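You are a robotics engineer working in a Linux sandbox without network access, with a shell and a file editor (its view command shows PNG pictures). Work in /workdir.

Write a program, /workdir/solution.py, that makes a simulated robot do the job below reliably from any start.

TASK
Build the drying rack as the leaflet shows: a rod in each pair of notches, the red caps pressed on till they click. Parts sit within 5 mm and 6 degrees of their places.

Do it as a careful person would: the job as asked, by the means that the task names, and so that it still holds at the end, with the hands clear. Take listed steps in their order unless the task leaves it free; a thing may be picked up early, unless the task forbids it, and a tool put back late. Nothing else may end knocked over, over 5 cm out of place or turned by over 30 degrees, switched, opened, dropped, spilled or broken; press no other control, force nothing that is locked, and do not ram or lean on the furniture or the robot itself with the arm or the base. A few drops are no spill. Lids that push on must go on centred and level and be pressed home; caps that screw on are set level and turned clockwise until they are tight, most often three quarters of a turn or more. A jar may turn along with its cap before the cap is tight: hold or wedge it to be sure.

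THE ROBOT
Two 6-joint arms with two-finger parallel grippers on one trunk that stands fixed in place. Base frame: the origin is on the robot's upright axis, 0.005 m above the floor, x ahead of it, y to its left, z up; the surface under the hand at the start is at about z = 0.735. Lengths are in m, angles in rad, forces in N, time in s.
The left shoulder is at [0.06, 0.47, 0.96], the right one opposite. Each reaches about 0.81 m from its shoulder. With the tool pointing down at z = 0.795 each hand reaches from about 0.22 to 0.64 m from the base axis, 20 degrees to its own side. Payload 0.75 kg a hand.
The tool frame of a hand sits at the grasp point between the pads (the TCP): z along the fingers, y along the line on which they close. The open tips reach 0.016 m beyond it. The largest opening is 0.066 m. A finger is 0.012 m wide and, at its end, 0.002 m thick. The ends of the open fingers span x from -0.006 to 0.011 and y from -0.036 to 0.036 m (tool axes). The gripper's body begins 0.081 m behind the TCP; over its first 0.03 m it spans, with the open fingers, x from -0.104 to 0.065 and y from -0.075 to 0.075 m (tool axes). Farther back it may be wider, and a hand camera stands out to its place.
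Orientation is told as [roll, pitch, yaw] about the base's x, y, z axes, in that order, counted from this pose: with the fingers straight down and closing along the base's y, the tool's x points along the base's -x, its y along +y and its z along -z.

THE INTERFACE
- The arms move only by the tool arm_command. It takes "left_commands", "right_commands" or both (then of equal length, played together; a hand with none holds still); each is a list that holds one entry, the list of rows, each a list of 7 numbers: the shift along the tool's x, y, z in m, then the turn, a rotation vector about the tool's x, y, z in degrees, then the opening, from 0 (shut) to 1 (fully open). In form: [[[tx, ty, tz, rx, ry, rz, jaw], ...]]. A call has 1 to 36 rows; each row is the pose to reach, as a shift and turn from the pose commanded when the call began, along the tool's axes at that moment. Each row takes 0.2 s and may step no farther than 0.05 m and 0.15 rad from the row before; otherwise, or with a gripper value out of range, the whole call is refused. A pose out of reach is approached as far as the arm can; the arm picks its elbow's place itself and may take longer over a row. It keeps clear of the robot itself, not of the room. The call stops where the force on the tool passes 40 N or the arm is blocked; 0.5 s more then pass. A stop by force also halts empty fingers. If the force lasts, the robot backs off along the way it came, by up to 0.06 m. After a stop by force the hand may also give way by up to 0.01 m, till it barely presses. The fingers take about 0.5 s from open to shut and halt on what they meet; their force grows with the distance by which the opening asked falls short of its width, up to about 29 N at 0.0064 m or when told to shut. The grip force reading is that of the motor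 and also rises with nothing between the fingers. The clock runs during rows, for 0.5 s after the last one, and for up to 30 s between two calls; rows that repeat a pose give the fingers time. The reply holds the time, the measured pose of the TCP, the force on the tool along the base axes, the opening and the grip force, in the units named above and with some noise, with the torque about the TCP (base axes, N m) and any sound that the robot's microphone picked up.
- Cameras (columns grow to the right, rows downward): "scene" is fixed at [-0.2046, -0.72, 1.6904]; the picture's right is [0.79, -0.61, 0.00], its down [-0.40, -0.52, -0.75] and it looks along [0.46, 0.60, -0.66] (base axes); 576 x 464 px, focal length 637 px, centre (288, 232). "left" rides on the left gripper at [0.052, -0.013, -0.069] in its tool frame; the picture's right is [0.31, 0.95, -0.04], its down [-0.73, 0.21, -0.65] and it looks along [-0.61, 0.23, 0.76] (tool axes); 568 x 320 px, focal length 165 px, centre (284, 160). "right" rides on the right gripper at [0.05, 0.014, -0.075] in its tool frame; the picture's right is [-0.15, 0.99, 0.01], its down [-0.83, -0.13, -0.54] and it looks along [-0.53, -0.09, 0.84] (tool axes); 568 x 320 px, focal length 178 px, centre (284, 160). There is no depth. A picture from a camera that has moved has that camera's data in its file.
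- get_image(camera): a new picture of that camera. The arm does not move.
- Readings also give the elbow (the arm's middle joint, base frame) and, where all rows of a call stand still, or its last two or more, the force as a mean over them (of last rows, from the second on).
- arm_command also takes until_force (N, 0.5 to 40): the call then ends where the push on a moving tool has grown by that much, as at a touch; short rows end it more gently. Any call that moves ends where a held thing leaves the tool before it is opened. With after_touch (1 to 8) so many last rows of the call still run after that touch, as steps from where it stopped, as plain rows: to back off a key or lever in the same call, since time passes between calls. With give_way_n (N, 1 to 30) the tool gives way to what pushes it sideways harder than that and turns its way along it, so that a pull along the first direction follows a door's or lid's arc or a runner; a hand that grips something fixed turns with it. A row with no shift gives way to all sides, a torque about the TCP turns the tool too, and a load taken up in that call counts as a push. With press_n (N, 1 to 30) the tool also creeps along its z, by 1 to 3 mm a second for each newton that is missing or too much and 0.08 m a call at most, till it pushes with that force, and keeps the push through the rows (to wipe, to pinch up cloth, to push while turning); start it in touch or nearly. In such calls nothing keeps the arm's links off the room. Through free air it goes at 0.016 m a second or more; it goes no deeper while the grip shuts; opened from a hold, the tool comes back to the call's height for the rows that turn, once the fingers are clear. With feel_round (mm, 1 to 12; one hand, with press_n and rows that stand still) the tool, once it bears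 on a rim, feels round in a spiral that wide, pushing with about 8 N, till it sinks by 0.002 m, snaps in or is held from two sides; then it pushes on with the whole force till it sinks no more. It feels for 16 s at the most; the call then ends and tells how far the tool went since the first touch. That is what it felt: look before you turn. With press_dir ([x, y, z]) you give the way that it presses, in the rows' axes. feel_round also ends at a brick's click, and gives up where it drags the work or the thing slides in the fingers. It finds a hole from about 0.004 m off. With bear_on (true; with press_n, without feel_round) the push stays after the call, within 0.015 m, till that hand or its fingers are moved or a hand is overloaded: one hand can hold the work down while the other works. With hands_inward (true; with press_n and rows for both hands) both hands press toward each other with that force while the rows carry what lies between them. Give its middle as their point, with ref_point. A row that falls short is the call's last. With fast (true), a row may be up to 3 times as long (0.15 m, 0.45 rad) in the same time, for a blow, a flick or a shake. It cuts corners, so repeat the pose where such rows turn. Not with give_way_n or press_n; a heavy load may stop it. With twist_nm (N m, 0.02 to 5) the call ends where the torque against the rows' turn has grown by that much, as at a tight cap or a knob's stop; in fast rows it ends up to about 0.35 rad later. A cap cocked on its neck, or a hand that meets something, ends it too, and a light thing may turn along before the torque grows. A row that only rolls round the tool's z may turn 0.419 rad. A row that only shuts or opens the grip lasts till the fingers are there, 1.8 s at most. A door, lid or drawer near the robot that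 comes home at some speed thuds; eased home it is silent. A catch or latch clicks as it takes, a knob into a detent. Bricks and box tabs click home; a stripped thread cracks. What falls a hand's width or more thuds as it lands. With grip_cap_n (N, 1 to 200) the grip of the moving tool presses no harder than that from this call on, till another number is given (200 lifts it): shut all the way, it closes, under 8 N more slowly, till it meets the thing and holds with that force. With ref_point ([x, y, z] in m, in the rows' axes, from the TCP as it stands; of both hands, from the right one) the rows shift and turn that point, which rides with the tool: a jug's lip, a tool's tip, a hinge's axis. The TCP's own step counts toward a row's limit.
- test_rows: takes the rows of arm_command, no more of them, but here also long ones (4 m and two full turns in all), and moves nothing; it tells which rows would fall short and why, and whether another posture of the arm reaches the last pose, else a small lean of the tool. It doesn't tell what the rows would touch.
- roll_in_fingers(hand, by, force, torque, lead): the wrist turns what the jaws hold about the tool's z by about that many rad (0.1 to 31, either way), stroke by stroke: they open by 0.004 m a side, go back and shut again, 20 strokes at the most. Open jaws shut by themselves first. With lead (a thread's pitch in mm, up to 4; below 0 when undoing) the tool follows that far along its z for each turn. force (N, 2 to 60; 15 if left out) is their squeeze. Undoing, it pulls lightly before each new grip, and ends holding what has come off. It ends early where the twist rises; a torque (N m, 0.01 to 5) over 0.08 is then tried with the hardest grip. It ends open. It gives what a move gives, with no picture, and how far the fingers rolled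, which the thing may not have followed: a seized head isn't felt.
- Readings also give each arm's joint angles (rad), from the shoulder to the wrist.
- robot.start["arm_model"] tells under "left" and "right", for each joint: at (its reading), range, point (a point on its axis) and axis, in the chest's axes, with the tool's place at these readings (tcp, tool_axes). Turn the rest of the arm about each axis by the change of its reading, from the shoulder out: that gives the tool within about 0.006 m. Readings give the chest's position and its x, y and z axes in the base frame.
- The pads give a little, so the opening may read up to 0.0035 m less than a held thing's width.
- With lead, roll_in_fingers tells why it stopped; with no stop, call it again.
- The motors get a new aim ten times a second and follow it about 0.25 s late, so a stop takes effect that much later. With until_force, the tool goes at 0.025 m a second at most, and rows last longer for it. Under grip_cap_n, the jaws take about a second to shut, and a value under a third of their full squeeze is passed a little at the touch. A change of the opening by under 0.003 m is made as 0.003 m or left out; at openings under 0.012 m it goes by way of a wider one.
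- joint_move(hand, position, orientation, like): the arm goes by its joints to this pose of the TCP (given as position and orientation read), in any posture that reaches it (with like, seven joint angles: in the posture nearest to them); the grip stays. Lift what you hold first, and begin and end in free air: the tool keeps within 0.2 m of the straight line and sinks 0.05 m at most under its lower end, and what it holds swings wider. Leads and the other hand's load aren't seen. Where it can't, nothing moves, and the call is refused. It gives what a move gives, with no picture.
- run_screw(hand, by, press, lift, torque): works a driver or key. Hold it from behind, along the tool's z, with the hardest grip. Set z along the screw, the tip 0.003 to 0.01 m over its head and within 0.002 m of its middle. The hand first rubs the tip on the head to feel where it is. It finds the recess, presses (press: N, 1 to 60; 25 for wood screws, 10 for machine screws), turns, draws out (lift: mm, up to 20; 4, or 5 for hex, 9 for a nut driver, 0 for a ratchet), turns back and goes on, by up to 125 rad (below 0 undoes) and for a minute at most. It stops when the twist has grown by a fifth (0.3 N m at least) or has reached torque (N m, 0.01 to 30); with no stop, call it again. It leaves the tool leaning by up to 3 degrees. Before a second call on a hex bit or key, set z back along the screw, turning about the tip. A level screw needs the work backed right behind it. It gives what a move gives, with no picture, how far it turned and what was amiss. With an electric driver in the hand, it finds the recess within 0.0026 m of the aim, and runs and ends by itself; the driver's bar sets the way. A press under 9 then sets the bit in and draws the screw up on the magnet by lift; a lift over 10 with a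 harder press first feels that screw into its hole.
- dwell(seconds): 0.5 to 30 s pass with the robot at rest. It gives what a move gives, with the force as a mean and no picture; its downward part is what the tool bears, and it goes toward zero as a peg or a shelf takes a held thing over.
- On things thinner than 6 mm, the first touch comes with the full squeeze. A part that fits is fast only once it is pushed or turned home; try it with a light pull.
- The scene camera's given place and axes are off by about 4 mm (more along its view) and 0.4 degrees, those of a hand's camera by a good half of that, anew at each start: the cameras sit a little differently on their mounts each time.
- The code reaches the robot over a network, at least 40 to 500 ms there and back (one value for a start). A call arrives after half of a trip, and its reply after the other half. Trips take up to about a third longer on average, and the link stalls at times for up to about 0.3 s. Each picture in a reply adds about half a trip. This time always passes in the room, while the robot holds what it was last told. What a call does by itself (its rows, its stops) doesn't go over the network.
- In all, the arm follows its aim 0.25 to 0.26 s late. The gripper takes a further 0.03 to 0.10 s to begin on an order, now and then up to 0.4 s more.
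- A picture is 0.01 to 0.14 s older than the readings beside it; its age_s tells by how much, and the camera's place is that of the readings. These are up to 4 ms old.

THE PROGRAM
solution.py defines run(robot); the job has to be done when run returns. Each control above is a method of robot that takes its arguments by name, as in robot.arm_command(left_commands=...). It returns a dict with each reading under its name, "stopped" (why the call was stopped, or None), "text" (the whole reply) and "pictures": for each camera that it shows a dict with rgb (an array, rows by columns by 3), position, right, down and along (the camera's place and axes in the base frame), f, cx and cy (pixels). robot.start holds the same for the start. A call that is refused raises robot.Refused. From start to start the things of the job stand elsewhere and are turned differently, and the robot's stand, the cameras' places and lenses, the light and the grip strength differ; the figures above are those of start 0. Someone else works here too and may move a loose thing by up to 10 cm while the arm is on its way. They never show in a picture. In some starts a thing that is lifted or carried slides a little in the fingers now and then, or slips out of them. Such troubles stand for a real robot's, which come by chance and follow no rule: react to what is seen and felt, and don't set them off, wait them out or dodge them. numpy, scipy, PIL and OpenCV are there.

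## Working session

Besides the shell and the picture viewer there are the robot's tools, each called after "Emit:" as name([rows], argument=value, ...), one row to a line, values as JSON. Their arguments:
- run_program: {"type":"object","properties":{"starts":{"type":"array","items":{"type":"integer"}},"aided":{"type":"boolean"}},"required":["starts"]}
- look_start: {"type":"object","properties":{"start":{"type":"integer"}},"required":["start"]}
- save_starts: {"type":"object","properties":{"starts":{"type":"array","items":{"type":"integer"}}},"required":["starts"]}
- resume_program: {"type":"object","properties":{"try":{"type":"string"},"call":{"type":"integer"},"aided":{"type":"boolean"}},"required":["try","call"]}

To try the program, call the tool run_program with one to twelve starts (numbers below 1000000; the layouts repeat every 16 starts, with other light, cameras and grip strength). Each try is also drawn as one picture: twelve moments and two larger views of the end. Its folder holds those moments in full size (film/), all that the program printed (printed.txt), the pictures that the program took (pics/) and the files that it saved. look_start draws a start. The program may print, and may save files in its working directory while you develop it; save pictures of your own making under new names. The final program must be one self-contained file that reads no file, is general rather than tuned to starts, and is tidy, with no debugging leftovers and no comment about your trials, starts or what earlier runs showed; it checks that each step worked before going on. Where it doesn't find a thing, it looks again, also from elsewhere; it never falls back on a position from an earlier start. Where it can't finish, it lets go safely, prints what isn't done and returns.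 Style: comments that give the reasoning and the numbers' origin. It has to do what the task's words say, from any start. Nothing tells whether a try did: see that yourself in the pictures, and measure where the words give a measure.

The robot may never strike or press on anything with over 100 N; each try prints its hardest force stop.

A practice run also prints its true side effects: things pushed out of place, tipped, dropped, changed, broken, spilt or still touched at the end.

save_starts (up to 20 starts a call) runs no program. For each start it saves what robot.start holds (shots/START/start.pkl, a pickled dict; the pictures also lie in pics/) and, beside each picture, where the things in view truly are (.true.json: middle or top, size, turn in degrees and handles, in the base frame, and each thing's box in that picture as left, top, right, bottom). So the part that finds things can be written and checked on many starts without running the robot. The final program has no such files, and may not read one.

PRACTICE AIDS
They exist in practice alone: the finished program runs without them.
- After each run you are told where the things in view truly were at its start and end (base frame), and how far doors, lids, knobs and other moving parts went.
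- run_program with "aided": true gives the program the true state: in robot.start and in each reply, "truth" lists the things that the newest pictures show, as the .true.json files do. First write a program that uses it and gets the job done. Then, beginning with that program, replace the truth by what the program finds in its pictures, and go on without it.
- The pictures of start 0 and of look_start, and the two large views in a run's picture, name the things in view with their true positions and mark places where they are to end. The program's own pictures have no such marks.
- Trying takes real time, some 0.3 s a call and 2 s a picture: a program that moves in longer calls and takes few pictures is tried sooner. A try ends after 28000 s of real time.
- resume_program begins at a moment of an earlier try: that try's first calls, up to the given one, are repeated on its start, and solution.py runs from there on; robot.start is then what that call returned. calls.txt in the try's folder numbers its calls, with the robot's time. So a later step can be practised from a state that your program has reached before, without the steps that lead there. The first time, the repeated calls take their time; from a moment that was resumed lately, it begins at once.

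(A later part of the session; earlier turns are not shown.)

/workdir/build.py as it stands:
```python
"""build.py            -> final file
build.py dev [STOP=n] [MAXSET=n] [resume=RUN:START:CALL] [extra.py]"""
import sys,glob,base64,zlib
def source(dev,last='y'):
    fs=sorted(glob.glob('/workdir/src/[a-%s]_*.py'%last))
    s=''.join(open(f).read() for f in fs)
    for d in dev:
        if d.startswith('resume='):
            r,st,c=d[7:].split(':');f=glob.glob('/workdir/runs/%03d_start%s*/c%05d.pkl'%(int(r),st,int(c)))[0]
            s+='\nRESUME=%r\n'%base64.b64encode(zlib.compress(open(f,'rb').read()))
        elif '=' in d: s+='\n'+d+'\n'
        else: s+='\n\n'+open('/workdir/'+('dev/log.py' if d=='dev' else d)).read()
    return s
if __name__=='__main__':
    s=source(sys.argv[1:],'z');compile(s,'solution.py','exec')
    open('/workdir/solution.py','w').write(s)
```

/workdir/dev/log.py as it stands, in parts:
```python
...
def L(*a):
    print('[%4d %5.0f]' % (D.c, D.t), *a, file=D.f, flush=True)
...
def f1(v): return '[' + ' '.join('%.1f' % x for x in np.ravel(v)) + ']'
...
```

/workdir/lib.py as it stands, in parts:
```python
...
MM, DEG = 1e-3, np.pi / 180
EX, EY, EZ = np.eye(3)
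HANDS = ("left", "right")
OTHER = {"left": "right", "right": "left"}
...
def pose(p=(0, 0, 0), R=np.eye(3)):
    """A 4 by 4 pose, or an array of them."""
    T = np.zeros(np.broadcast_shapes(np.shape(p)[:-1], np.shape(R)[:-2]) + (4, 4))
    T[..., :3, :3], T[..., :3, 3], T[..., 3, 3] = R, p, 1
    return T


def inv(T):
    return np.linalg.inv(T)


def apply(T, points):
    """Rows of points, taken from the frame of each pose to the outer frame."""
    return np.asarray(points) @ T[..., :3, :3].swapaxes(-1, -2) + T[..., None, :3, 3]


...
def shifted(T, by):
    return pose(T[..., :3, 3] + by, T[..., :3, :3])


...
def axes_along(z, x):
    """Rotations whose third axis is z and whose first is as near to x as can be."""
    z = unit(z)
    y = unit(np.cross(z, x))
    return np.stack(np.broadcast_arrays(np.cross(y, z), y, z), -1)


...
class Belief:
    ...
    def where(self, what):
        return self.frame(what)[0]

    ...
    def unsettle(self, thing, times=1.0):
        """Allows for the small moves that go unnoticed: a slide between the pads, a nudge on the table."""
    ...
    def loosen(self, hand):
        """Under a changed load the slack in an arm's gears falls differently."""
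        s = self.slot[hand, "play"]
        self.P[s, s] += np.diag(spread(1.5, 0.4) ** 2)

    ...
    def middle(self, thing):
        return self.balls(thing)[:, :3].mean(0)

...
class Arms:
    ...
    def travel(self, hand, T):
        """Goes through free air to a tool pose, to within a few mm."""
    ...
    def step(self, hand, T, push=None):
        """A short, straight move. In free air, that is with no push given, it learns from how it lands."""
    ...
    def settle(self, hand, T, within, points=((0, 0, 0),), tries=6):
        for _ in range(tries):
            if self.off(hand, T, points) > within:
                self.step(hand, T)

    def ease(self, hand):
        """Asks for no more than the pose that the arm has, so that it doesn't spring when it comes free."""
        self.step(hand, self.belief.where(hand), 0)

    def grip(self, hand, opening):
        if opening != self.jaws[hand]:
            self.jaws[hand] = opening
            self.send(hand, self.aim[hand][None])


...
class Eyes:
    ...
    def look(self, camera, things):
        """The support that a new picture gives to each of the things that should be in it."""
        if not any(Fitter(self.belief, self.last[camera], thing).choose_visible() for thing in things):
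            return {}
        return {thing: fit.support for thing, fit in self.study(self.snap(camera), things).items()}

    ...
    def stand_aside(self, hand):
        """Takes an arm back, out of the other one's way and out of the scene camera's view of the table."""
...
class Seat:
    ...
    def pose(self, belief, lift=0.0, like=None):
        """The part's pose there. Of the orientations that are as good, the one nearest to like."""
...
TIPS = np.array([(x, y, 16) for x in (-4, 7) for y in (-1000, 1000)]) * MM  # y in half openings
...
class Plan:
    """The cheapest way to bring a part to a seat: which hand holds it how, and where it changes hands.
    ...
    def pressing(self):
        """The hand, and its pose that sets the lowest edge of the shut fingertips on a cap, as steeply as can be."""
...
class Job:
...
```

View /workdir/tmp/a.png

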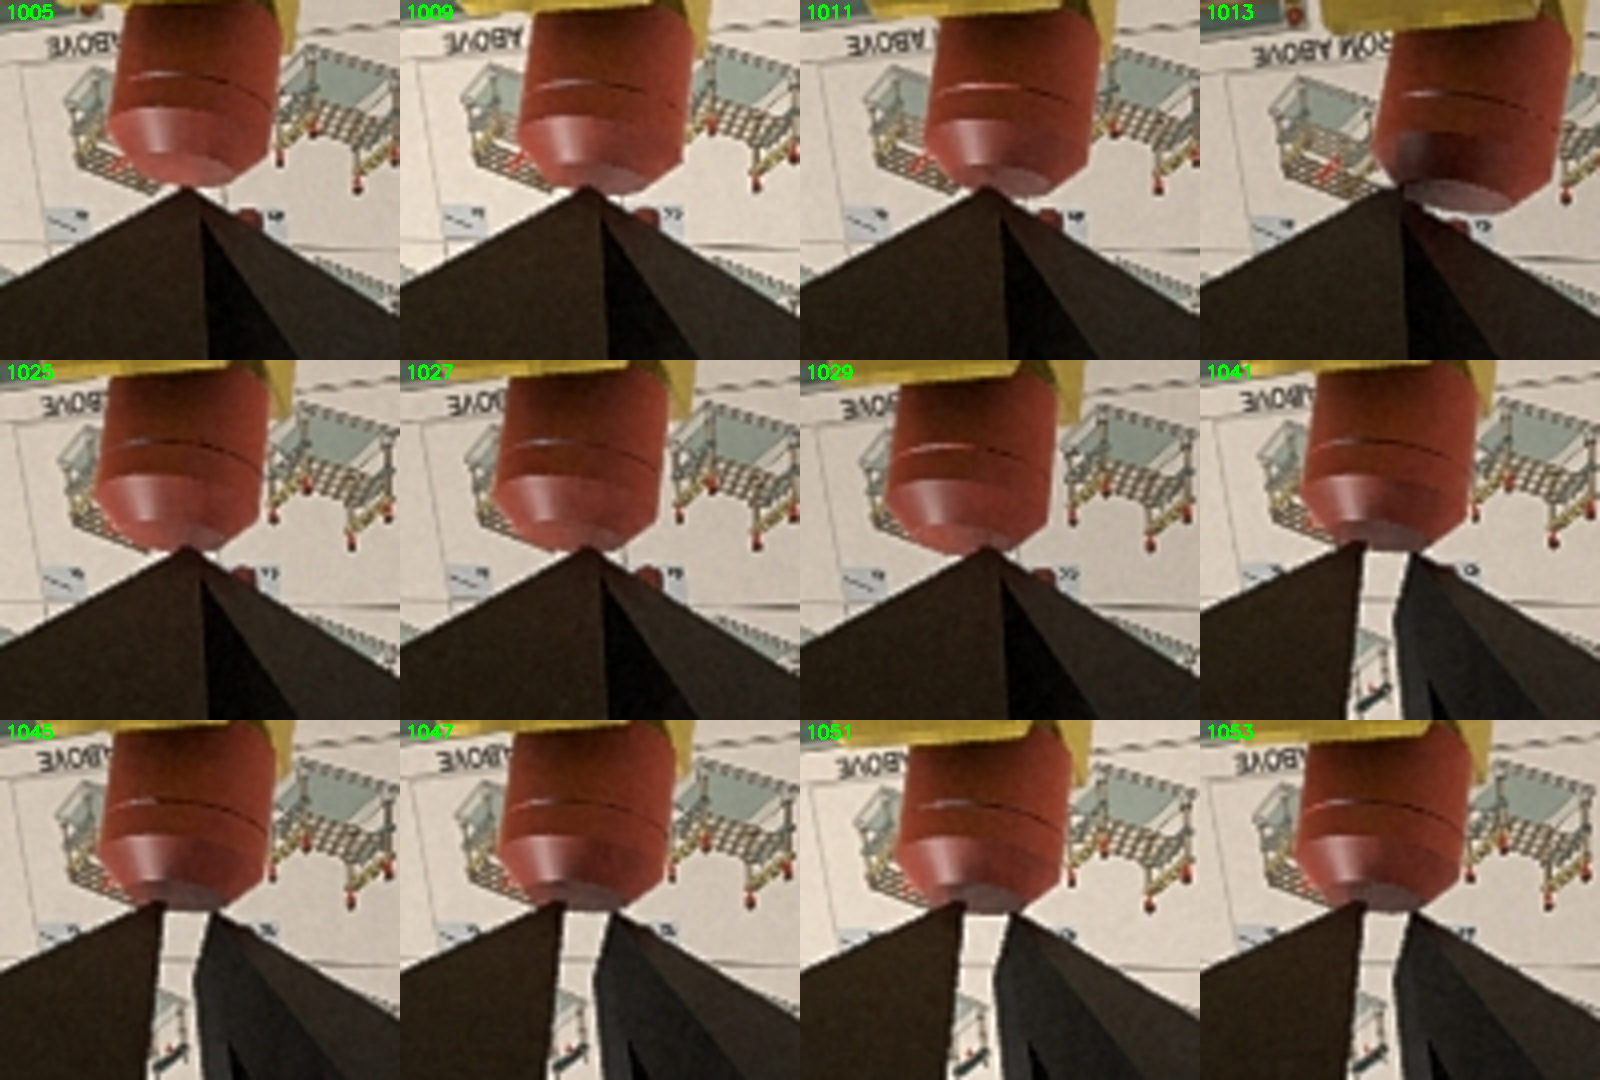

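```bash
cd /workdir && export OMP_NUM_THREADS=1; cat > dev/exp.py <<'E'
def work(j):
    b,a,e=j.belief,j.arms,j.eyes;cap=b.things[6];seat=j.seats[13];seat.part=cap;rail=b.things[4]
    def watch(hand):
        b.loosen(hand);b.unsettle(cap);b.unsettle(rail);e.look(hand,[b.base,rail,cap])
        T=b.where(hand);d=apply(T,[edge])[0]-apply(b.where(cap),[.02*b.scale*EZ])[0]
        return f1(d@axes_along(EZ,T[:3,2])/MM)+' F%.0f o%.1f'%(a.reply[hand+'_wrist_force'][2],b.opening[hand]/MM)
    a.step('left',shifted(b.where('left'),.03*EZ),0);a.grip('left',.066)
    for hand,op,dr,ds in [('left',.007,r,s) for r,s in ((0,0),(0,3),(0,-3),(3,0),(-3,0),(5,0),(2,2))]+[('right',.007,r,s) for r,s in ((0,0),(0,3),(-3,0),(3,0),(-5,0))]+[('left',.01,r,s) for r,s in ((0,0),(0,3),(3,0),(-3,0))]:
        global HANDS
        pl=Plan(b,j.grips['cap'],cap,seat);H=HANDS;HANDS=(hand,);_,touch=pl.pressing();HANDS=H
        edge=apply(inv(touch),[.02*b.scale*EZ])[0]
        off=(axes_along(EZ,touch[:3,2])@(dr*MM,ds*MM,0))[:2]
        def tool(h): return pose(np.r_[xy+off,h])@touch
        def level(): return b.where(hand)[2,3]-touch[2,3]
        xy=b.middle(cap)[:2]
        e.stand_aside(OTHER[hand]);a.travel(hand,tool(seat.pose(b,seat.hover)[2,3]))
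        for _ in range(2):
            b.unsettle(cap);e.look(hand,[b.base,cap]);a.grip(hand,op);xy=b.middle(cap)[:2]
            a.settle(hand,tool(b.where(cap)[2,3]+.007),1.*MM,[TIPS.mean(0)],4)
        o=''
        for push in (0,1,2,4,8,13,18,23,26):
            a.step(hand,tool(level()-2.5*MM),push)
            slid=level()<seat.pose(b)[2,3]-.004
            if push in (4,13,26) or slid: o+=' | %d '%push+watch(hand)
            if slid: o+=' SLID';break
        L('TRY',hand,op,dr,ds,o)
        a.ease(hand);a.step(hand,shifted(b.where(hand),(seat.pose(b,seat.hover)[2,3]-level())*EZ),0);a.grip(hand,.066);b.unsettle(cap,2);b.unsettle(rail,2);watch(hand)
Job.work=work
E
python build.py dev resume=16:86:794 dev/exp.py
```

```text
(no output)
```

Emit:
resume_program(try="016_start86", call=794)

```text
start 86: the program ran to its end; ended at 1635 s after 388 calls; force stops 0; side effects: none; picture: runs/018_start86/film.png
truly, at the start (base frame, m): drying rack base middle [0.505, -0.047, 0.769], turned -105.0 degrees; wooden rack post middle [0.568, -0.392, 0.766], turned 166.0 degrees; wooden rack post middle [0.533, -0.383, 0.766], turned 166.0 degrees; wooden rack post middle [0.498, -0.374, 0.766], turned 166.0 degrees; wooden rack post middle [0.464, -0.365, 0.766], turned 166.0 degrees; teal notched rail middle [0.426, -0.352, 0.762], turned 166.0 degrees; teal notched rail middle [0.356, -0.333, 0.762], turned 166.0 degrees; wooden drying rod middle [0.576, 0.363, 0.765], turned 82.0 degrees; wooden drying rod middle [0.572, 0.333, 0.765], turned -98.0 degrees; wooden drying rod middle [0.567, 0.303, 0.765], turned -98.0 degrees; wooden drying rod middle [0.563, 0.273, 0.765], turned -98.0 degrees; yellow notched rail middle [0.314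, -0.323, 0.762], turned 169.0 degrees; yellow notched rail middle [0.388, -0.343, 0.762], turned 166.0 degrees; wooden drying rod middle [0.558, 0.244, 0.765], turned -98.0 degrees; wooden drying rod middle [0.554, 0.214, 0.765], turned -98.0 degrees; wooden drying rod middle [0.55, 0.184, 0.765], turned -98.0 degrees
truly, at the end (base frame, m): drying rack base middle [0.505, -0.047, 0.769], turned -105.0 degrees; wooden rack post middle [0.401, -0.141, 0.855], turned 108.0 degrees; wooden rack post middle [0.461, 0.086, 0.855], turned 80.0 degrees; wooden rack post middle [0.55, -0.18, 0.855], turned 66.0 degrees; teal notched rail middle [0.475, -0.161, 0.858], turned 75.0 degrees; teal notched rail middle [0.535, 0.067, 0.858], turned 75.0 degrees; wooden drying rod middle [0.554, -0.058, 0.867], turned -15.0 degrees; wooden drying rod middle [0.522, -0.051, 0.867], turned 165.0 degrees; wooden drying rod middle [0.488, -0.043, 0.867], turned 165.0 degrees; wooden drying rod middle [0.456, -0.035, 0.867], turned 165.0 degrees; yellow notched rail middle [0.535, 0.067, 0.933], turned 75.0 degrees; yellow notched rail middle [0.476, -0.16, 0.933], turned -105.0 degrees; wooden drying rod middle [0.558, 0.244, 0.765], turned -98.0 degrees; wooden drying rod middle [0.554, 0.214, 0.765], turned -98.0 degrees; wooden drying rod middle [0.55, 0.184, 0.765], turned -98.0 degrees; wooden drying rod middle [0.545, 0.155, 0.765], turned -98.0 degrees
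Not done: 4 of the 4 caps.
Not done: 4 of the 8 rods.
done 12
calls 1182 t 1634.2 wall 791 cpu 24 pics 1095 MB 241
```

```bash
cd /workdir && grep -E "\] TRY|snap" runs/018_start86/log.txt | cut -c14-
```

```text
TEXT arm_command left joints allow a turn about the tool's z of: [2.793, -3.316] | heard: snap | stops so far: 1, the hardest at 43 N
TRY left 0.007 0 0  | 4 [1.4 -1.9 2.4] F8 o6.8 | 13 [0.7 -1.6 2.2] F16 o6.8 | 26 [11.7 -0.5 -3.1] F27 o7.2
TRY left 0.007 0 3  | 4 [-0.2 5.6 2.4] F5 o7.7 | 13 [-0.7 4.5 2.1] F12 o7.7 | 26 [-0.1 4.6 1.9] F30 o7.7
TRY left 0.007 0 -3  | 4 [0.3 -2.9 2.5] F5 o7.2 | 13 [-0.4 -3.0 2.4] F14 o7.2 | 26 [0.5 -2.2 2.1] F30 o7.2
TRY left 0.007 3 0  | 4 [2.6 0.4 2.5] F8 o7.7 | 13 [2.9 -0.0 2.3] F16 o7.7 | 26 [1.8 0.3 2.1] F31 o7.7
TRY left 0.007 -3 0  | 4 [-1.6 -0.1 2.5] F6 o7.4 | 13 [-1.6 -0.5 2.2] F16 o7.4 | 26 [-1.2 -0.1 2.1] F29 o7.4
TRY left 0.007 5 0  | 4 [3.8 2.3 2.1] F6 o6.7 | 13 [3.4 2.1 2.1] F13 o6.8 | 26 [4.7 2.5 1.1] F32 o6.8
TRY left 0.007 2 2  | 4 [1.4 2.4 2.3] F5 o7.7 | 13 [1.4 2.7 2.1] F16 o7.7 | 26 [0.5 3.1 1.9] F32 o7.9
TRY right 0.007 0 0  | 4 [-0.2 -0.4 1.3] F6 o7.2 | 13 [-0.7 -0.1 1.1] F15 o7.2 | 26 [-0.3 -0.9 1.0] F32 o7.2
TRY right 0.007 0 3  | 4 [0.1 2.6 1.2] F5 o7.0 | 13 [-0.7 3.8 1.0] F16 o7.0 | 26 [-0.2 3.3 0.8] F28 o7.0
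TRY right 0.007 -3 0  | 4 [-2.5 0.2 1.4] F7 o7.7 | 13 [-1.3 -0.3 1.2] F16 o7.7 | 26 [-0.9 1.3 0.7] F26 o7.9
TRY right 0.007 3 0  | 4 [1.0 -1.2 1.1] F8 o6.7 | 13 [2.0 -2.0 1.0] F16 o6.7 | 26 [1.2 -1.3 0.9] F31 o6.7
TRY right 0.007 -5 0  | 4 [-7.5 -1.9 -10.5] F1 o7.7 SLID
TRY left 0.01 0 0  | 4 [-1.0 1.8 2.3] F8 o9.7 | 13 [-0.4 2.1 2.0] F16 o9.7 | 26 [-1.0 2.1 1.9] F30 o9.9
TRY left 0.01 0 3  | 4 [0.8 3.4 2.0] F6 o10.1 | 13 [-1.5 3.7 2.1] F13 o10.1 | 26 [-0.6 3.7 1.8] F31 o10.1
TRY left 0.01 3 0  | 4 [3.8 -1.2 1.9] F8 o10.3 | 13 [2.3 -2.2 1.7] F17 o10.4 | 26 [1.8 -2.4 1.5] F29 o10.6
TRY left 0.01 -3 0  | 4 [-3.5 2.5 2.3] F6 o9.7 | 13 [-3.3 2.6 1.9] F16 o9.7 | 26 [-2.2 2.7 1.9] F29 o9.9
```

```bash
cd /workdir && ls && wc -l src/*.py && cat src/j_hands.py
```

```text
build.py
col.py
dev
e1.py
ed.py
exp1.py
exp2.py
exp3.py
exp4.py
exp5.py
explib.py
fake.py
fit1.py
fit2.py
fit3.py
fit4.py
fit5.py
geo.py
grip.py
lg
lib.py
mont.py
off.py
ov.py
pics
runs
shots
show.py
solution.py
src
src_old
st.py
start0
t1.py
t_base.py
t_block.py
t_cal.py
t_cap.py
t_close.py
t_drift.py
t_find.py
t_find2.py
t_find3.py
t_find4.py
t_hue.py
t_joint.py
t_plan.py
t_reach.py
t_servo.py
t_shape.py
t_sight.py
t_slide.py
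t_stiff.py
t_took.py
t_top.py
tmp
tr.py
zoom.py
zv.py
    93 src/a_math.py
   131 src/b_arm.py
   167 src/c_parts.py
   228 src/d_belief.py
   287 src/e_vision.py
   231 src/f_motion.py
   215 src/g_looking.py
    75 src/h_seats.py
   226 src/i_plan.py
   227 src/j_hands.py
   188 src/k_job.py
  2068 total


# ---------------------------------------------------------------- handling

class Hands:
    """Takes parts up, passes them over and sets them in, with a look before and after each move that matters."""

    NEAR = 0.023  # back from the grip by this much, the fingertips are just clear of a part

    def __init__(self, belief, arms, eyes):
        self.belief, self.arms, self.eyes = belief, arms, eyes

    def holds(self, hand):
        return self.belief.opening[hand] > 0.004

    def check_hold(self, hand, part):
        if not self.holds(hand):
            raise Setback("the %s has left the %s hand" % (part.kind, hand))

    def back_off(self, hand, opening):
        """Opens just enough, and leaves along the fingers."""
        self.arms.ease(hand)
        self.arms.grip(hand, opening)
        self.belief.loosen(hand)
        T = self.belief.where(hand)
        for back in (self.NEAR, STANDOFF):
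            self.arms.step(hand, T @ pose(-back * EZ), 0)

    def let_go(self, part, grips, parent, T, sigma):
        """The part is booked to its new place first, so that it isn't taken for lost if the hand snags on leaving."""
        hand = part.parent
        self.belief.put(part, parent, T, sigma)
        self.belief.bound_for[hand] = []
        self.back_off(hand, grips.opening)

    def take(self, hand, part, grips, hold):
        """Closes a hand on a part that lies somewhere or is held out by the other hand."""
        belief, arms = self.belief, self.arms

        def tool(back):
            return belief.where(part) @ hold @ pose(-back * EZ)

        wide = Room(belief, hand).gaps(inverse(hand, tool(STANDOFF)), Arms.FULL_OPENING)[0] > 0.012
        arms.grip(hand, Arms.FULL_OPENING if wide else grips.opening)
        arms.travel(hand, tool(STANDOFF))
        belief.unsettle(part)
        for _ in range(2):
            if self.eyes.look(hand, [part]).get(part, 0) < Eyes.TRUSTED:
                raise Setback("the %s isn't where it was seen" % part.kind, part)
            arms.grip(hand, grips.opening)
            arms.settle(hand, tool(self.NEAR), 1.3 * MM, [PAD], 4)
        try:
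            arms.settle(hand, tool(0), MM, [PAD], 3)
            if arms.off(hand, tool(0), [PAD]) > 3 * MM:
                raise Setback("the fingers don't get round the %s" % part.kind)
            arms.grip(hand, 0)
            # The pads give, so that the opening reads from 0.5 to 3.5 mm less than the part is wide.
            if not -4 * MM < belief.opening[hand] - grips.width < 0.5 * MM:
                raise Setback("the fingers haven't closed on the %s alone" % part.kind, part)
        except Setback:
            part.snags.append(tool(0))
            arms.trim[hand] *= 0.3  # what was learnt against an obstacle is wrong
            self.back_off(hand, grips.opening)
            raise
        part.snags.clear()
        # Closing has centred the part and squared it between the pads.
        slip = gap(pose(PAD), inv(belief.where(hand)) @ tool(0) @ pose(PAD)) * (1, 0, 1, 0, 1, 0)
        T = belief.where(hand) @ advanced(pose(PAD), slip) @ pose(-PAD) @ inv(hold)
        belief.put(part, hand, T, spread((1.5, 0.8, 1.5), (0.6, 1.2, 0.6)), belief.where(hand))

    def pick(self, hand, part, grips, hold):
        if part.parent == "table":
            part.origin = self.belief.berth(part)
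        self.eyes.stand_aside(OTHER[hand])
        self.take(hand, part, grips, hold)
        T = self.belief.where(hand)
        for by in way_out(self.belief, part):
            self.arms.step(hand, shifted(T, by))
        self.check_hold(hand, part)

    def lay_down(self, part, grips):
        """Lowers a held part until something bears it, and only then lets go."""
        belief, arms, hand = self.belief, self.arms, part.parent
        T = resting_place(belief, grips, part)
        tool = T @ inv(part.local)
        self.eyes.stand_aside(OTHER[hand])
        arms.travel(hand, shifted(tool, 0.05 * EZ))
        arms.settle(hand, shifted(tool, 0.025 * EZ), 1.5 * MM)
        height, push = np.inf, 0
        while push < 4:
            height, before = belief.where(hand)[2, 3] - tool[2, 3], height
            push += 2 * (before - height < 1.5 * MM)
            arms.step(hand, shifted(tool, (height - 4 * MM) * EZ), push)
        self.let_go(part, grips, "table", T, spread(4, 3))

    def pass_over(self, part, grips, offer, hold):
        giver = part.parent
        self.eyes.stand_aside(OTHER[giver])
        self.arms.travel(giver, offer)
        self.check_hold(giver, part)
        self.belief.unsettle(part)
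        for camera in ("scene", giver):
            self.eyes.look(camera, [part])
        self.take(OTHER[giver], part, grips, hold)
        self.back_off(giver, grips.opening + 0.008)

    def measure(self, part, seat, accuracy, cameras):
        """Looks, from more sides if need be, until it is known to within accuracy how a part stands to its seat."""
        belief, support = self.belief, {part: 0}
        mouths = np.c_[seat.points(belief), np.zeros(len(seat.mates))]
        around = [thing for thing in belief.on(belief.base) if apart(mouths, belief.balls(thing)) < 0.015]
        things = [thing for thing in dict.fromkeys([belief.base, *around, *seat.bearers]) if thing is not part] + [part]
        for views_left in (3, 2, 1, 0):
            for camera in cameras:
                for thing, value in self.eyes.look(camera, things).items():
                    support[thing] = max(value, support.get(thing, 0))
            lift = np.clip(seat.misfit(belief, part)[0].mean(), 0, seat.hover)
            doubts = [(*np.linalg.eigh(belief.uncertainty(part, bearer, point)), point)
                      for bearer, point in zip(seat.bearers, seat.points(belief, min(lift, seat.ledges[0])))]
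            variances, axes, worst = max(doubts, key=lambda doubt: doubt[0][2])
            # A bearer may be covered by now, or half in shadow, but it mustn't be plainly absent.
            unseen = [part] * int(support[part] < Eyes.TRUSTED) + [b for b in seat.bearers if support.get(b, 1) < 0.33]
            if not views_left or not unseen and variances[2] < (accuracy * (1.6 - 0.2 * views_left)) ** 2:
                break
            hand = min((hand for hand in HANDS if not belief.on(hand)), key=lambda hand: norm(worst - SHOULDER[hand]))
            spots = np.r_[seat.points(belief, seat.ledges[0] if part.kind == "post" else min(lift, seat.ledges[0])),
                          [worst] * (len(doubts) - 1) or np.zeros((0, 3))]
            points = np.r_[(spots + np.linspace(-0.01, 0.03, 5)[:, None, None] * EZ).reshape(-1, 3),
                           belief.landmarks(part)[::3]]
            found = self.eyes.vantage(hand, points, things, 0.11, lambda q, sight: -0.3 * abs(sight @ axes[:, 2]))
            cameras = [hand] if found else []
        if unseen:
            raise Setback("the %s isn't where it should be" % unseen[0].kind, unseen[0])

    def sink(self, hand, part, seat, tool):
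        """Lowers a part in short steps until it goes no farther: gently on a ledge or at home, firmly in between."""
        belief, push = self.belief, 0.0
        height = seat.misfit(belief, part)[0].mean()
        for _ in range(45):
            most = seat.force if 2 * MM < height < seat.ledges[-1] - 3 * MM else min(seat.force, 3)
            stride = np.clip(abs(height - np.r_[seat.ledges, 0]).min() - 2 * MM, 3 * MM, 14 * MM)
            self.arms.step(hand, tool(height - stride), min(push, most))
            self.check_hold(hand, part)
            height, before = seat.misfit(belief, part)[0].mean(), height
            if height < (seat.rest or -5 * MM):
                break
            if before - height > 1.5 * MM:
                push *= 0.6 if height > 0.012 else 1
            elif push >= most:
                break
            else:
                push = 1.7 * push + 1.5

    def fit(self, part, grips, seat, like):
        """Carries a held part to its seat, lines it up by the pictures, pushes it home and lets go."""
        belief, arms, hand = self.belief, self.arms, part.parent
        miss = np.zeros(3)

        def tool(lift):
            return shifted(seat.pose(belief, lift, like), miss) @ inv(part.local)

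        def line_up(lift):
            mouths = apply(inv(tool(lift)), seat.points(belief, lift))
            arms.settle(hand, tool(lift), 0.4 * seat.leeway, mouths)

        self.eyes.stand_aside(OTHER[hand])
        arms.travel(hand, tool(seat.hover))
        way_down = np.array([tool(seat.hover / 2), tool(0), tool(0) @ pose(-STANDOFF * EZ)])
        belief.bound_for[hand] = inverse(hand, way_down)
        for thing in {part, belief.base, *seat.bearers}:
            belief.unsettle(thing)
        self.measure(part, seat, 0.35 * seat.leeway, ("scene", hand))
        lift = seat.ledges[0] + 0.005
        for attempt in range(6):
            line_up(lift)
            belief.unsettle(part, 0.3)
            self.measure(part, seat, 0.3 * seat.leeway, HANDS)
            line_up(lift)
            self.sink(hand, part, seat, tool)
            if seat.rest and arms.clicks > seat.clicks:
                break
            arms.ease(hand)
            for thing in {part, belief.base, *seat.bearers}:
                belief.unsettle(thing, 0.4)
            self.measure(part, seat, 1.5 * MM, HANDS)
            heights, aside, _ = seat.misfit(belief, part)
            if heights.max() < seat.rest + 2.5 * MM and aside < 3 * MM:
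                break
            # What the pictures get wrong they get wrong again, so each new try is aimed a little differently.
            miss = np.r_[DICE.normal(size=2), 0] * 0.3 * MM * attempt
            lift = 0.005 + min(seat.ledges[seat.ledges > heights.max() - 0.006], default=seat.ledges[0])
            arms.step(hand, shifted(belief.where(hand), (lift - heights.min()) * EZ), 0)
        else:
            raise Setback("the %s doesn't go in" % part.kind)
        # Let go of, it settles; which way round it lies makes no difference from here on.
        slide = (belief.where(part) - seat.pose(belief))[:3, 3] * (0.5, 0.5, 0)
        seat.part = part
        self.let_go(part, grips, belief.base, shifted(seat.pose(belief, 0.3 * seat.rest), slide), spread(0.8, 0.3))

    def press(self, part, seat, hand, touch):
        """Presses a cap with the shut fingertips, harder and harder until it clicks. The pads would slip on it."""
        belief, arms = self.belief, self.arms

        def tool(height):
            return pose(np.r_[belief.middle(part)[:2], height]) @ touch

        def level():
            return belief.where(hand)[2, 3] - touch[2, 3]

        self.eyes.stand_aside(OTHER[hand])
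        arms.travel(hand, tool(seat.pose(belief, seat.hover)[2, 3]))
        for _ in range(2):
            if self.eyes.look(hand, [belief.base, part]).get(part, 1) < 0.33:
                raise Setback("the cap isn't on its post", part)
            arms.grip(hand, 0)
            arms.settle(hand, tool(belief.where(part)[2, 3] + 0.006), 1.5 * MM, [TIPS.mean(0)], 3)
        # The task tells of 5 to 25 N. The reading has the joints' friction in it, and at 40 N the arm stops by itself.
        for push in (0, 1, 2, 4, 8, 13, 17, 20, 23, 26, 29, 32, 35):
            arms.step(hand, tool(level() - 2.5 * MM), push)
            slid_off = level() < seat.pose(belief)[2, 3] - 0.005
            hard = norm(arms.reply[hand + "_wrist_force"]) > 34 + 2 * seat.setbacks
            if arms.clicks > seat.clicks or slid_off or hard:
                break
        arms.ease(hand)
        arms.step(hand, tool(level() + 0.035), 0)
        arms.grip(hand, Arms.FULL_OPENING)
        belief.doubt(part, spread((0.5, 0.5, 1.5), 0.5))
```

```bash
cd /workdir && cat src/i_plan.py
```

```text
# ---------------------------------------------------------------- choosing grips

PAD = np.array([1.5, 0, 9.5]) * MM  # where on the pads a part is held: the tips then reach 6.5 mm past its middle
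STANDOFF = 0.055                    # where a hand waits and looks, back along its fingers
TIPS = np.array([(x, y, 16) for x in (-4, 7) for y in (-1000, 1000)]) * MM  # y in half openings
# The gripper as a few balls (x, y, z, radius), to tell quickly whether two of them fit on one part.
GRIPPER = np.array([(1, 0, 6, 20), (0, 0, -20, 34), (0, 0, -55, 47), (0, 50, -94, 38), (0, -50, -94, 38),
                    (0, 0, -140, 58), (0, 0, -200, 60), (-80, 0, -115, 45), (48, 0, -77, 36)]) * MM


class Grips:
    """The ways to hold one kind of part, as poses of the tool in the part's frame, and the part's symmetries."""

    def __init__(self, belief, kind):
        shape = SHAPES[kind]
        across, down = rot(-90 * DEG * EY), rot(np.pi * EX)
        self.twins = pose(R=turns(EZ, np.arange(24) * np.pi / 12 if shape.is_round else [0, np.pi]))
        leans = range(-45, 46, 15)
        # Each spot: its place, how the tool stands to it, the leans, and by how many mm the grip may be shallower,
        # to keep the tips off the bare table or a tray's rim. Posts and rods are taken between their cradles.
        if kind == "post":
            spots = [((0, 0, s), across, range(-42, 43, 7), 3.2) for s in (61, 68, 112, 126)]
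        elif kind == "rod":
            spots = [((0, 0, s), across, leans, 3.2) for s in (0, 32, 64)]
            self.twins = np.r_[self.twins, self.twins @ pose(R=down)]
        elif kind == "cap":
            spots = [((0, 0, 10.5 + min(lean / 16, 3)), down, [lean], 5 - lean / 30) for lean in range(0, 90, 8)]
        else:  # from above, from the side and from below; the teeth are as high as the bar is wide
            spots = [((x, 0, 10.5), down, leans, 6.5 * (x < 70)) for x in (0, 36, 76)]
            spots += [((x, 0, 11), rot(90 * DEG * EX), leans, 0) for x in (-36, 0, 36)]
            spots += [((x, 0, 8), np.eye(3), (-30, 0, 30), 0) for x in (0, 76)]
        grips = []
        for spot, R, angles, shallower in spots:
            for lean, facing, rise in itertools.product(np.array(angles) * DEG, (0, np.pi), {0, shallower}):
                if not rise or kind == "cap" or abs(lean) < (1 if shape.is_round else 40) * DEG:
                    dip = 4 * abs(np.sin(lean)) * (rise > 6)  # a leaning fingertip reaches lower with its corner
                    place = (np.array(spot) * belief.scale - (rise + dip) * R[:, 2]) * MM
                    grips.append((pose(place, R @ rot(lean * EY) @ rot(facing * EZ)) @ pose(-PAD),
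                                  0.3 * np.sin(lean) ** 2 + bool(rise) * (1.5 if shape.is_round else 0.2)))
        self.width = shape.width * belief.scale
        self.opening = self.width + (0.013 if shape.is_round else 0.009)
        balls, edges = shape.balls * belief.scale, shape.edges[:, :3] * belief.scale
        grips = [grip for grip in grips if all(self.roomy(arm, grip[0], balls, edges) for arm in belief.limbs.values())]
        self.holds = np.array([H for H, _ in grips])
        lever = norm(apply(self.holds, [PAD])[:, 0] - balls[:, :3].mean(0))
        self.effort = np.array([cost for _, cost in grips]) + 5 * lever
        self.passing = np.array([self.shared(H).min(1) for H in self.holds])

    def roomy(self, arm, hold, balls, edges):
        """Whether only the pads touch a part that is held so."""
        links, edges = [hold] * 3, edges[abs(apply(inv(hold), edges)[:, 1]) > self.width / 2 + MM]
        for limb in (limb for limb in arm if limb.link == 2):
            body = placed(limb.solid[None], limb.frame(links, self.width - 0.008))
            gaps = outside(body, edges) - 0.002 if limb.finger else outside(body, balls[:, :3]) - balls[:, 3] - 0.007
            if np.any(gaps < 0):
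                return False
        return True

    def shared(self, hold):
        """The cost of taking a part over from that hold, by each hold and twin. Hands best come from opposite sides."""
        others = inv(hold) @ self.twins @ self.holds[:, None]
        balls = apply(others, GRIPPER[:, :3])
        gaps = (norm(balls[..., None, :] - GRIPPER[:, :3]) - GRIPPER[:, 3] - GRIPPER[:, 3:]).min((-1, -2))
        return np.where(gaps > 0.01, 2 + 0.4 * others[..., 2, 2] + np.exp(-gaps / 0.015), np.inf)


def way_out(belief, part):
    """Shifts that lift a part clear. One whose end lies under the robot's plate is first drawn out lengthwise."""
    balls = belief.balls(part)
    under = 0.215 - balls[:, 0].min()  # the plate reaches to 0.19 m
    along = unit((balls[balls[:, 0].argmax(), :3] - balls[balls[:, 0].argmin(), :3]) * (1, 1, 0) + 1e-4 * EX)
    if under < 0:
        return [0.025 * EZ, 0.06 * EZ]
    out = under * (along / along[0] if along[0] > 0.6 else EX)
    return [0.017 * EZ, out + 0.017 * EZ, out + 0.06 * EZ]


def rate(belief, grips, hand, part, T, shifts, holds=None):
    """The cost of each hold and twin on a part at T: the hand comes and goes along its fingers, or with the shifts."""
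    spare = 1.0 if holds is None else 0.5  # a hold that is already taken isn't given up for a hair's breadth
    tools = T @ grips.twins @ (grips.holds if holds is None else holds)[:, None]
    stations = [tools @ pose(-back * EZ) for back in (0, 0.02, STANDOFF)] + [shifted(tools, by) for by in shifts]
    q = inverse(hand, shifted(np.array(stations), -belief[hand, "stand"]))
    read = q - belief[hand, "zero"]
    balls = belief.balls(part, T)
    tips = apply(tools, TIPS * (1, grips.opening / 2 + 0.002, 1))[..., 2].min(-1)
    floor = min((balls[:, 2] - balls[:, 3]).min(), belief.table + TRAY_FLOOR)
    ok = in_range(read, spare).all(0) & (abs(q - q[0]).max((0, -1)) < 0.9) & (tips > floor + 1.5 * MM * spare)
    gaps, room = np.full(ok.shape, Room.FAR), Room(belief, hand, [part], other_arm=False)
    for postures in q:
        if ok.any():
            gaps[ok] = np.minimum(gaps[ok], room.gaps(postures[ok], grips.opening))
            ok &= gaps > (3 * spare - 2.5) * MM
    if ok.any() and part.kind == "cap":  # it is as wide as a rail, which would come along if it were pinched too
        ok[ok] = room.gaps(q[0][ok], grips.width - 1.5 * MM) > (6 * spare - 4) * MM
    # The trays aren't looked for. Tips below their rims are a risk, and all the more once they have met something.
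    low = np.square((belief.table + TRAY_RIM - tips) / 0.005).clip(0, 1) * (tips < belief.table + TRAY_RIM)
    costs = 0.4 * strain(read).max(0) + 1.5 * np.exp(-gaps.clip(0) / 0.004) + (0.7 + 3 * len(part.snags)) * low
    for snag in part.snags:
        unlike = norm(tools[..., :3, 3] - snag[:3, 3]) + 0.02 * norm(np.cross(tools[..., :3, 1], snag[:3, 1]))
        costs += 1.5 * (unlike < 0.015)
    return np.where(ok, costs, np.inf)


def resting_place(belief, grips, part):
    """A pose to lay a held part down in: the one it came from, where it can't roll, or else a free spot near that."""
    rests = sized(np.array(part.shape.lying + part.shape.tumbled), belief.scale)
    solids = belief.solids(belief.on("table"))
    for scatter in np.linspace(0, 0.5, 200):
        x, y = (part.origin[:2, 3] + scatter * DICE.normal(size=2)).clip((0.25, -0.65), (0.72, 0.65))
        berth = pose((x, y, belief.table + 0.02), rot(8 * scatter * DICE.normal() * EZ) @ part.origin[:3, :3])
        for T in berth @ rests:
            balls = belief.balls(part, T)
            if np.all(outside(solids, balls[:, :3]) > balls[:, 3] + 3 * MM):
                costs = rate(belief, grips, part.parent, part, T, [0.05 * EZ], inv(part.local)[None])[0]
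                if costs.min() < np.inf:
                    return T @ grips.twins[costs.argmin()]
    raise Setback("no place to lay the %s down" % part.kind)


def best(costs):
    return np.unravel_index(np.argmin(costs), costs.shape)


class Plan:
    """The cheapest way to bring a part to a seat: which hand holds it how, and where it changes hands.

    stops are places where it may be set down on the way, to be taken anew.
    """

    def __init__(self, belief, grips, part, seat, stops=()):
        self.belief, self.grips, self.part, self.seat = belief, grips, part, seat
        # After a setback chance has a say, so that the same thing isn't tried again and again.
        effort = grips.effort + min(1.5, 0.4 * seat.setbacks) * DICE.random(len(grips.holds))
        at = {place: {hand: self.placing(hand, place).min(1) for hand in HANDS} for place in (seat, *stops)}
        self.onward = {seat: 0}                                  # the cost still to come from each place
        self.to_go = {hand: effort + np.inf for hand in HANDS}   # and from each hold
        for _ in range(4):
            self.to_go = {hand: effort + np.min([(grips.passing + self.to_go[OTHER[hand]]).min(1),
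                                                 *(at[place][hand] + cost for place, cost in self.onward.items())], 0)
                          for hand in HANDS}
            for stop in stops:
                self.onward[stop] = 1 + min((at[stop][hand] + self.to_go[hand]).min() for hand in HANDS)

    def placing(self, hand, seat, holds=None):
        """A hold is the better, the nearer its camera is to where the part goes in, and if it sees that place."""
        belief = self.belief
        T = seat.pose(belief, seat.rest)
        lifts = np.linspace(0, seat.hover - seat.rest, int(seat.hover / 0.04) + 2)[1:, None] * EZ
        tools = T @ (self.grips.holds if holds is None else holds)
        rays = apply(inv(tools), seat.points(belief, -0.01)) - belief.mount[hand][:3, 3]
        # The picture is clear from its upper edge to the fingertips.
        blind = np.all((rays[..., 0] > 0.15 * rays[..., 2]) | (rays[..., 0] < -0.5 * rays[..., 2]), 1)
        sight = (0.012 * norm(rays).max(1) + 0.001 * blind * (len(seat.mates) == 1)) / seat.leeway
        return rate(belief, self.grips, hand, self.part, T, lifts, holds) + sight[:, None]

    def picking(self):
        """Cost, hand and hold for taking the part up."""
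        belief, grips, choices = self.belief, self.grips, []
        for hand in HANDS:
            costs = rate(belief, grips, hand, self.part, belief.where(self.part), way_out(belief, self.part))
            costs += self.to_go[hand][:, None] + min(0.6, 0.2 * self.seat.setbacks) * DICE.random(costs.shape)
            i, j = best(costs)
            choices.append((costs[i, j], hand, grips.twins[j] @ grips.holds[i]))
        return min(choices, key=lambda choice: choice[0])

    def setting(self):
        """Cost, place and the part's orientation for setting it down with the hold that it is in."""
        places = list(self.onward)
        costs = np.array([self.placing(self.part.parent, place, inv(self.part.local)[None])[0] + self.onward[place]
                          for place in places])
        i, j = best(costs)
        return costs[i, j], places[i], (places[i].pose(self.belief) @ self.grips.twins[j])[:3, :3]

    def pressing(self):
        """The hand, and its pose that sets the lowest edge of the shut fingertips on a cap, as steeply as can be."""
        belief, grips, choices = self.belief, self.grips, []
        R = grips.holds[:, :3, :3]
        edge = TIPS.mean(0) - 5.5 * MM * (6 * R[:, 2, :1]).clip(-1, 1) * EX
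        touches = pose(CAP_HEIGHT * MM * belief.scale * EZ, R) @ pose(-edge)
        for hand in HANDS:
            costs = rate(belief, grips, hand, self.part, self.seat.pose(belief), [self.seat.hover * EZ], touches)
            costs += 2 * R[:, 2, :1] ** 2 + 0.3 * self.seat.setbacks * DICE.random(costs.shape)
            i, j = best(costs)
            choices.append((costs[i, j], hand, grips.twins[j] @ touches[i]))
        cost, hand, touch = min(choices, key=lambda choice: choice[0])
        if cost == np.inf:
            raise Setback("no hand reaches the top of the cap")
        return hand, touch

    def passing(self):
        return self.grips.shared(inv(self.part.local)) + self.to_go[OTHER[self.part.parent]][:, None]

    def meeting(self):
        """Where the giving hand holds the part out, and the taking hand's hold: low, over the middle of the table."""
        belief, part, n = self.belief, self.part, 2500
        giver, taker = part.parent, OTHER[part.parent]
        costs = self.passing()
        i, j = np.unravel_index(np.argsort(costs, None)[:80], costs.shape)
        holds = self.grips.twins[j] @ self.grips.holds[i]
        spots = DICE.uniform((0.3, -0.15, 0.08), (0.55, 0.15, 0.36), (n, 3)) + belief.table * EZ
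        lean, roll = DICE.normal(size=(2, n, 3))
        R = axes_along(unit(spots - SHOULDER[giver]) - 0.3 * EZ + 0.5 * lean, roll)
        offers = pose(spots - R @ belief.balls(part, part.local)[:, :3].mean(0), R)
        q = inverse(giver, shifted(offers, -belief[giver, "stand"]))
        keep = np.flatnonzero(in_range(q - belief[giver, "zero"]))[:700]
        keep = keep[Room(belief, giver, other_arm=False).gaps(q[keep]) > 0.035]
        tools = {giver: offers[keep, None], taker: offers[keep, None] @ part.local @ holds}
        total = costs[i, j] + (2 * norm(spots[keep] - belief.middle(belief.base))
                               + 0.06 * abs(q[keep] - belief.posture(giver)).max(1))[:, None]
        for hand in HANDS:
            read = inverse(hand, np.array([tools[hand], tools[hand] @ pose(-STANDOFF * EZ)])) - belief[hand, "zero"]
            smooth = in_range(read).all(0) & (abs(read[0] - read[1]).max(-1) < 0.6)
            total = total + np.where(smooth, 0.5 * strain(read).max(0), np.inf)
        room = Room(belief, taker, [part], other_arm=False)
        fixed = room.balls
        for a, b in zip(*np.unravel_index(np.argsort(total, None)[:300], total.shape)):
            way = inverse(taker, np.array([tools[taker][a, b] @ pose(-back * EZ) for back in (0, STANDOFF)]))
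            room.balls = fixed
            if total[a, b] < np.inf and room.gaps(way, Arms.FULL_OPENING).min() > 0.03:
                room.balls = belief.arm_balls(giver, q[keep[a]])
                if room.gaps(way, self.grips.opening).min() > 0.012:
                    return offers[keep[a]], holds[b]
        raise Setback("no room to pass the %s from hand to hand" % part.kind)
```

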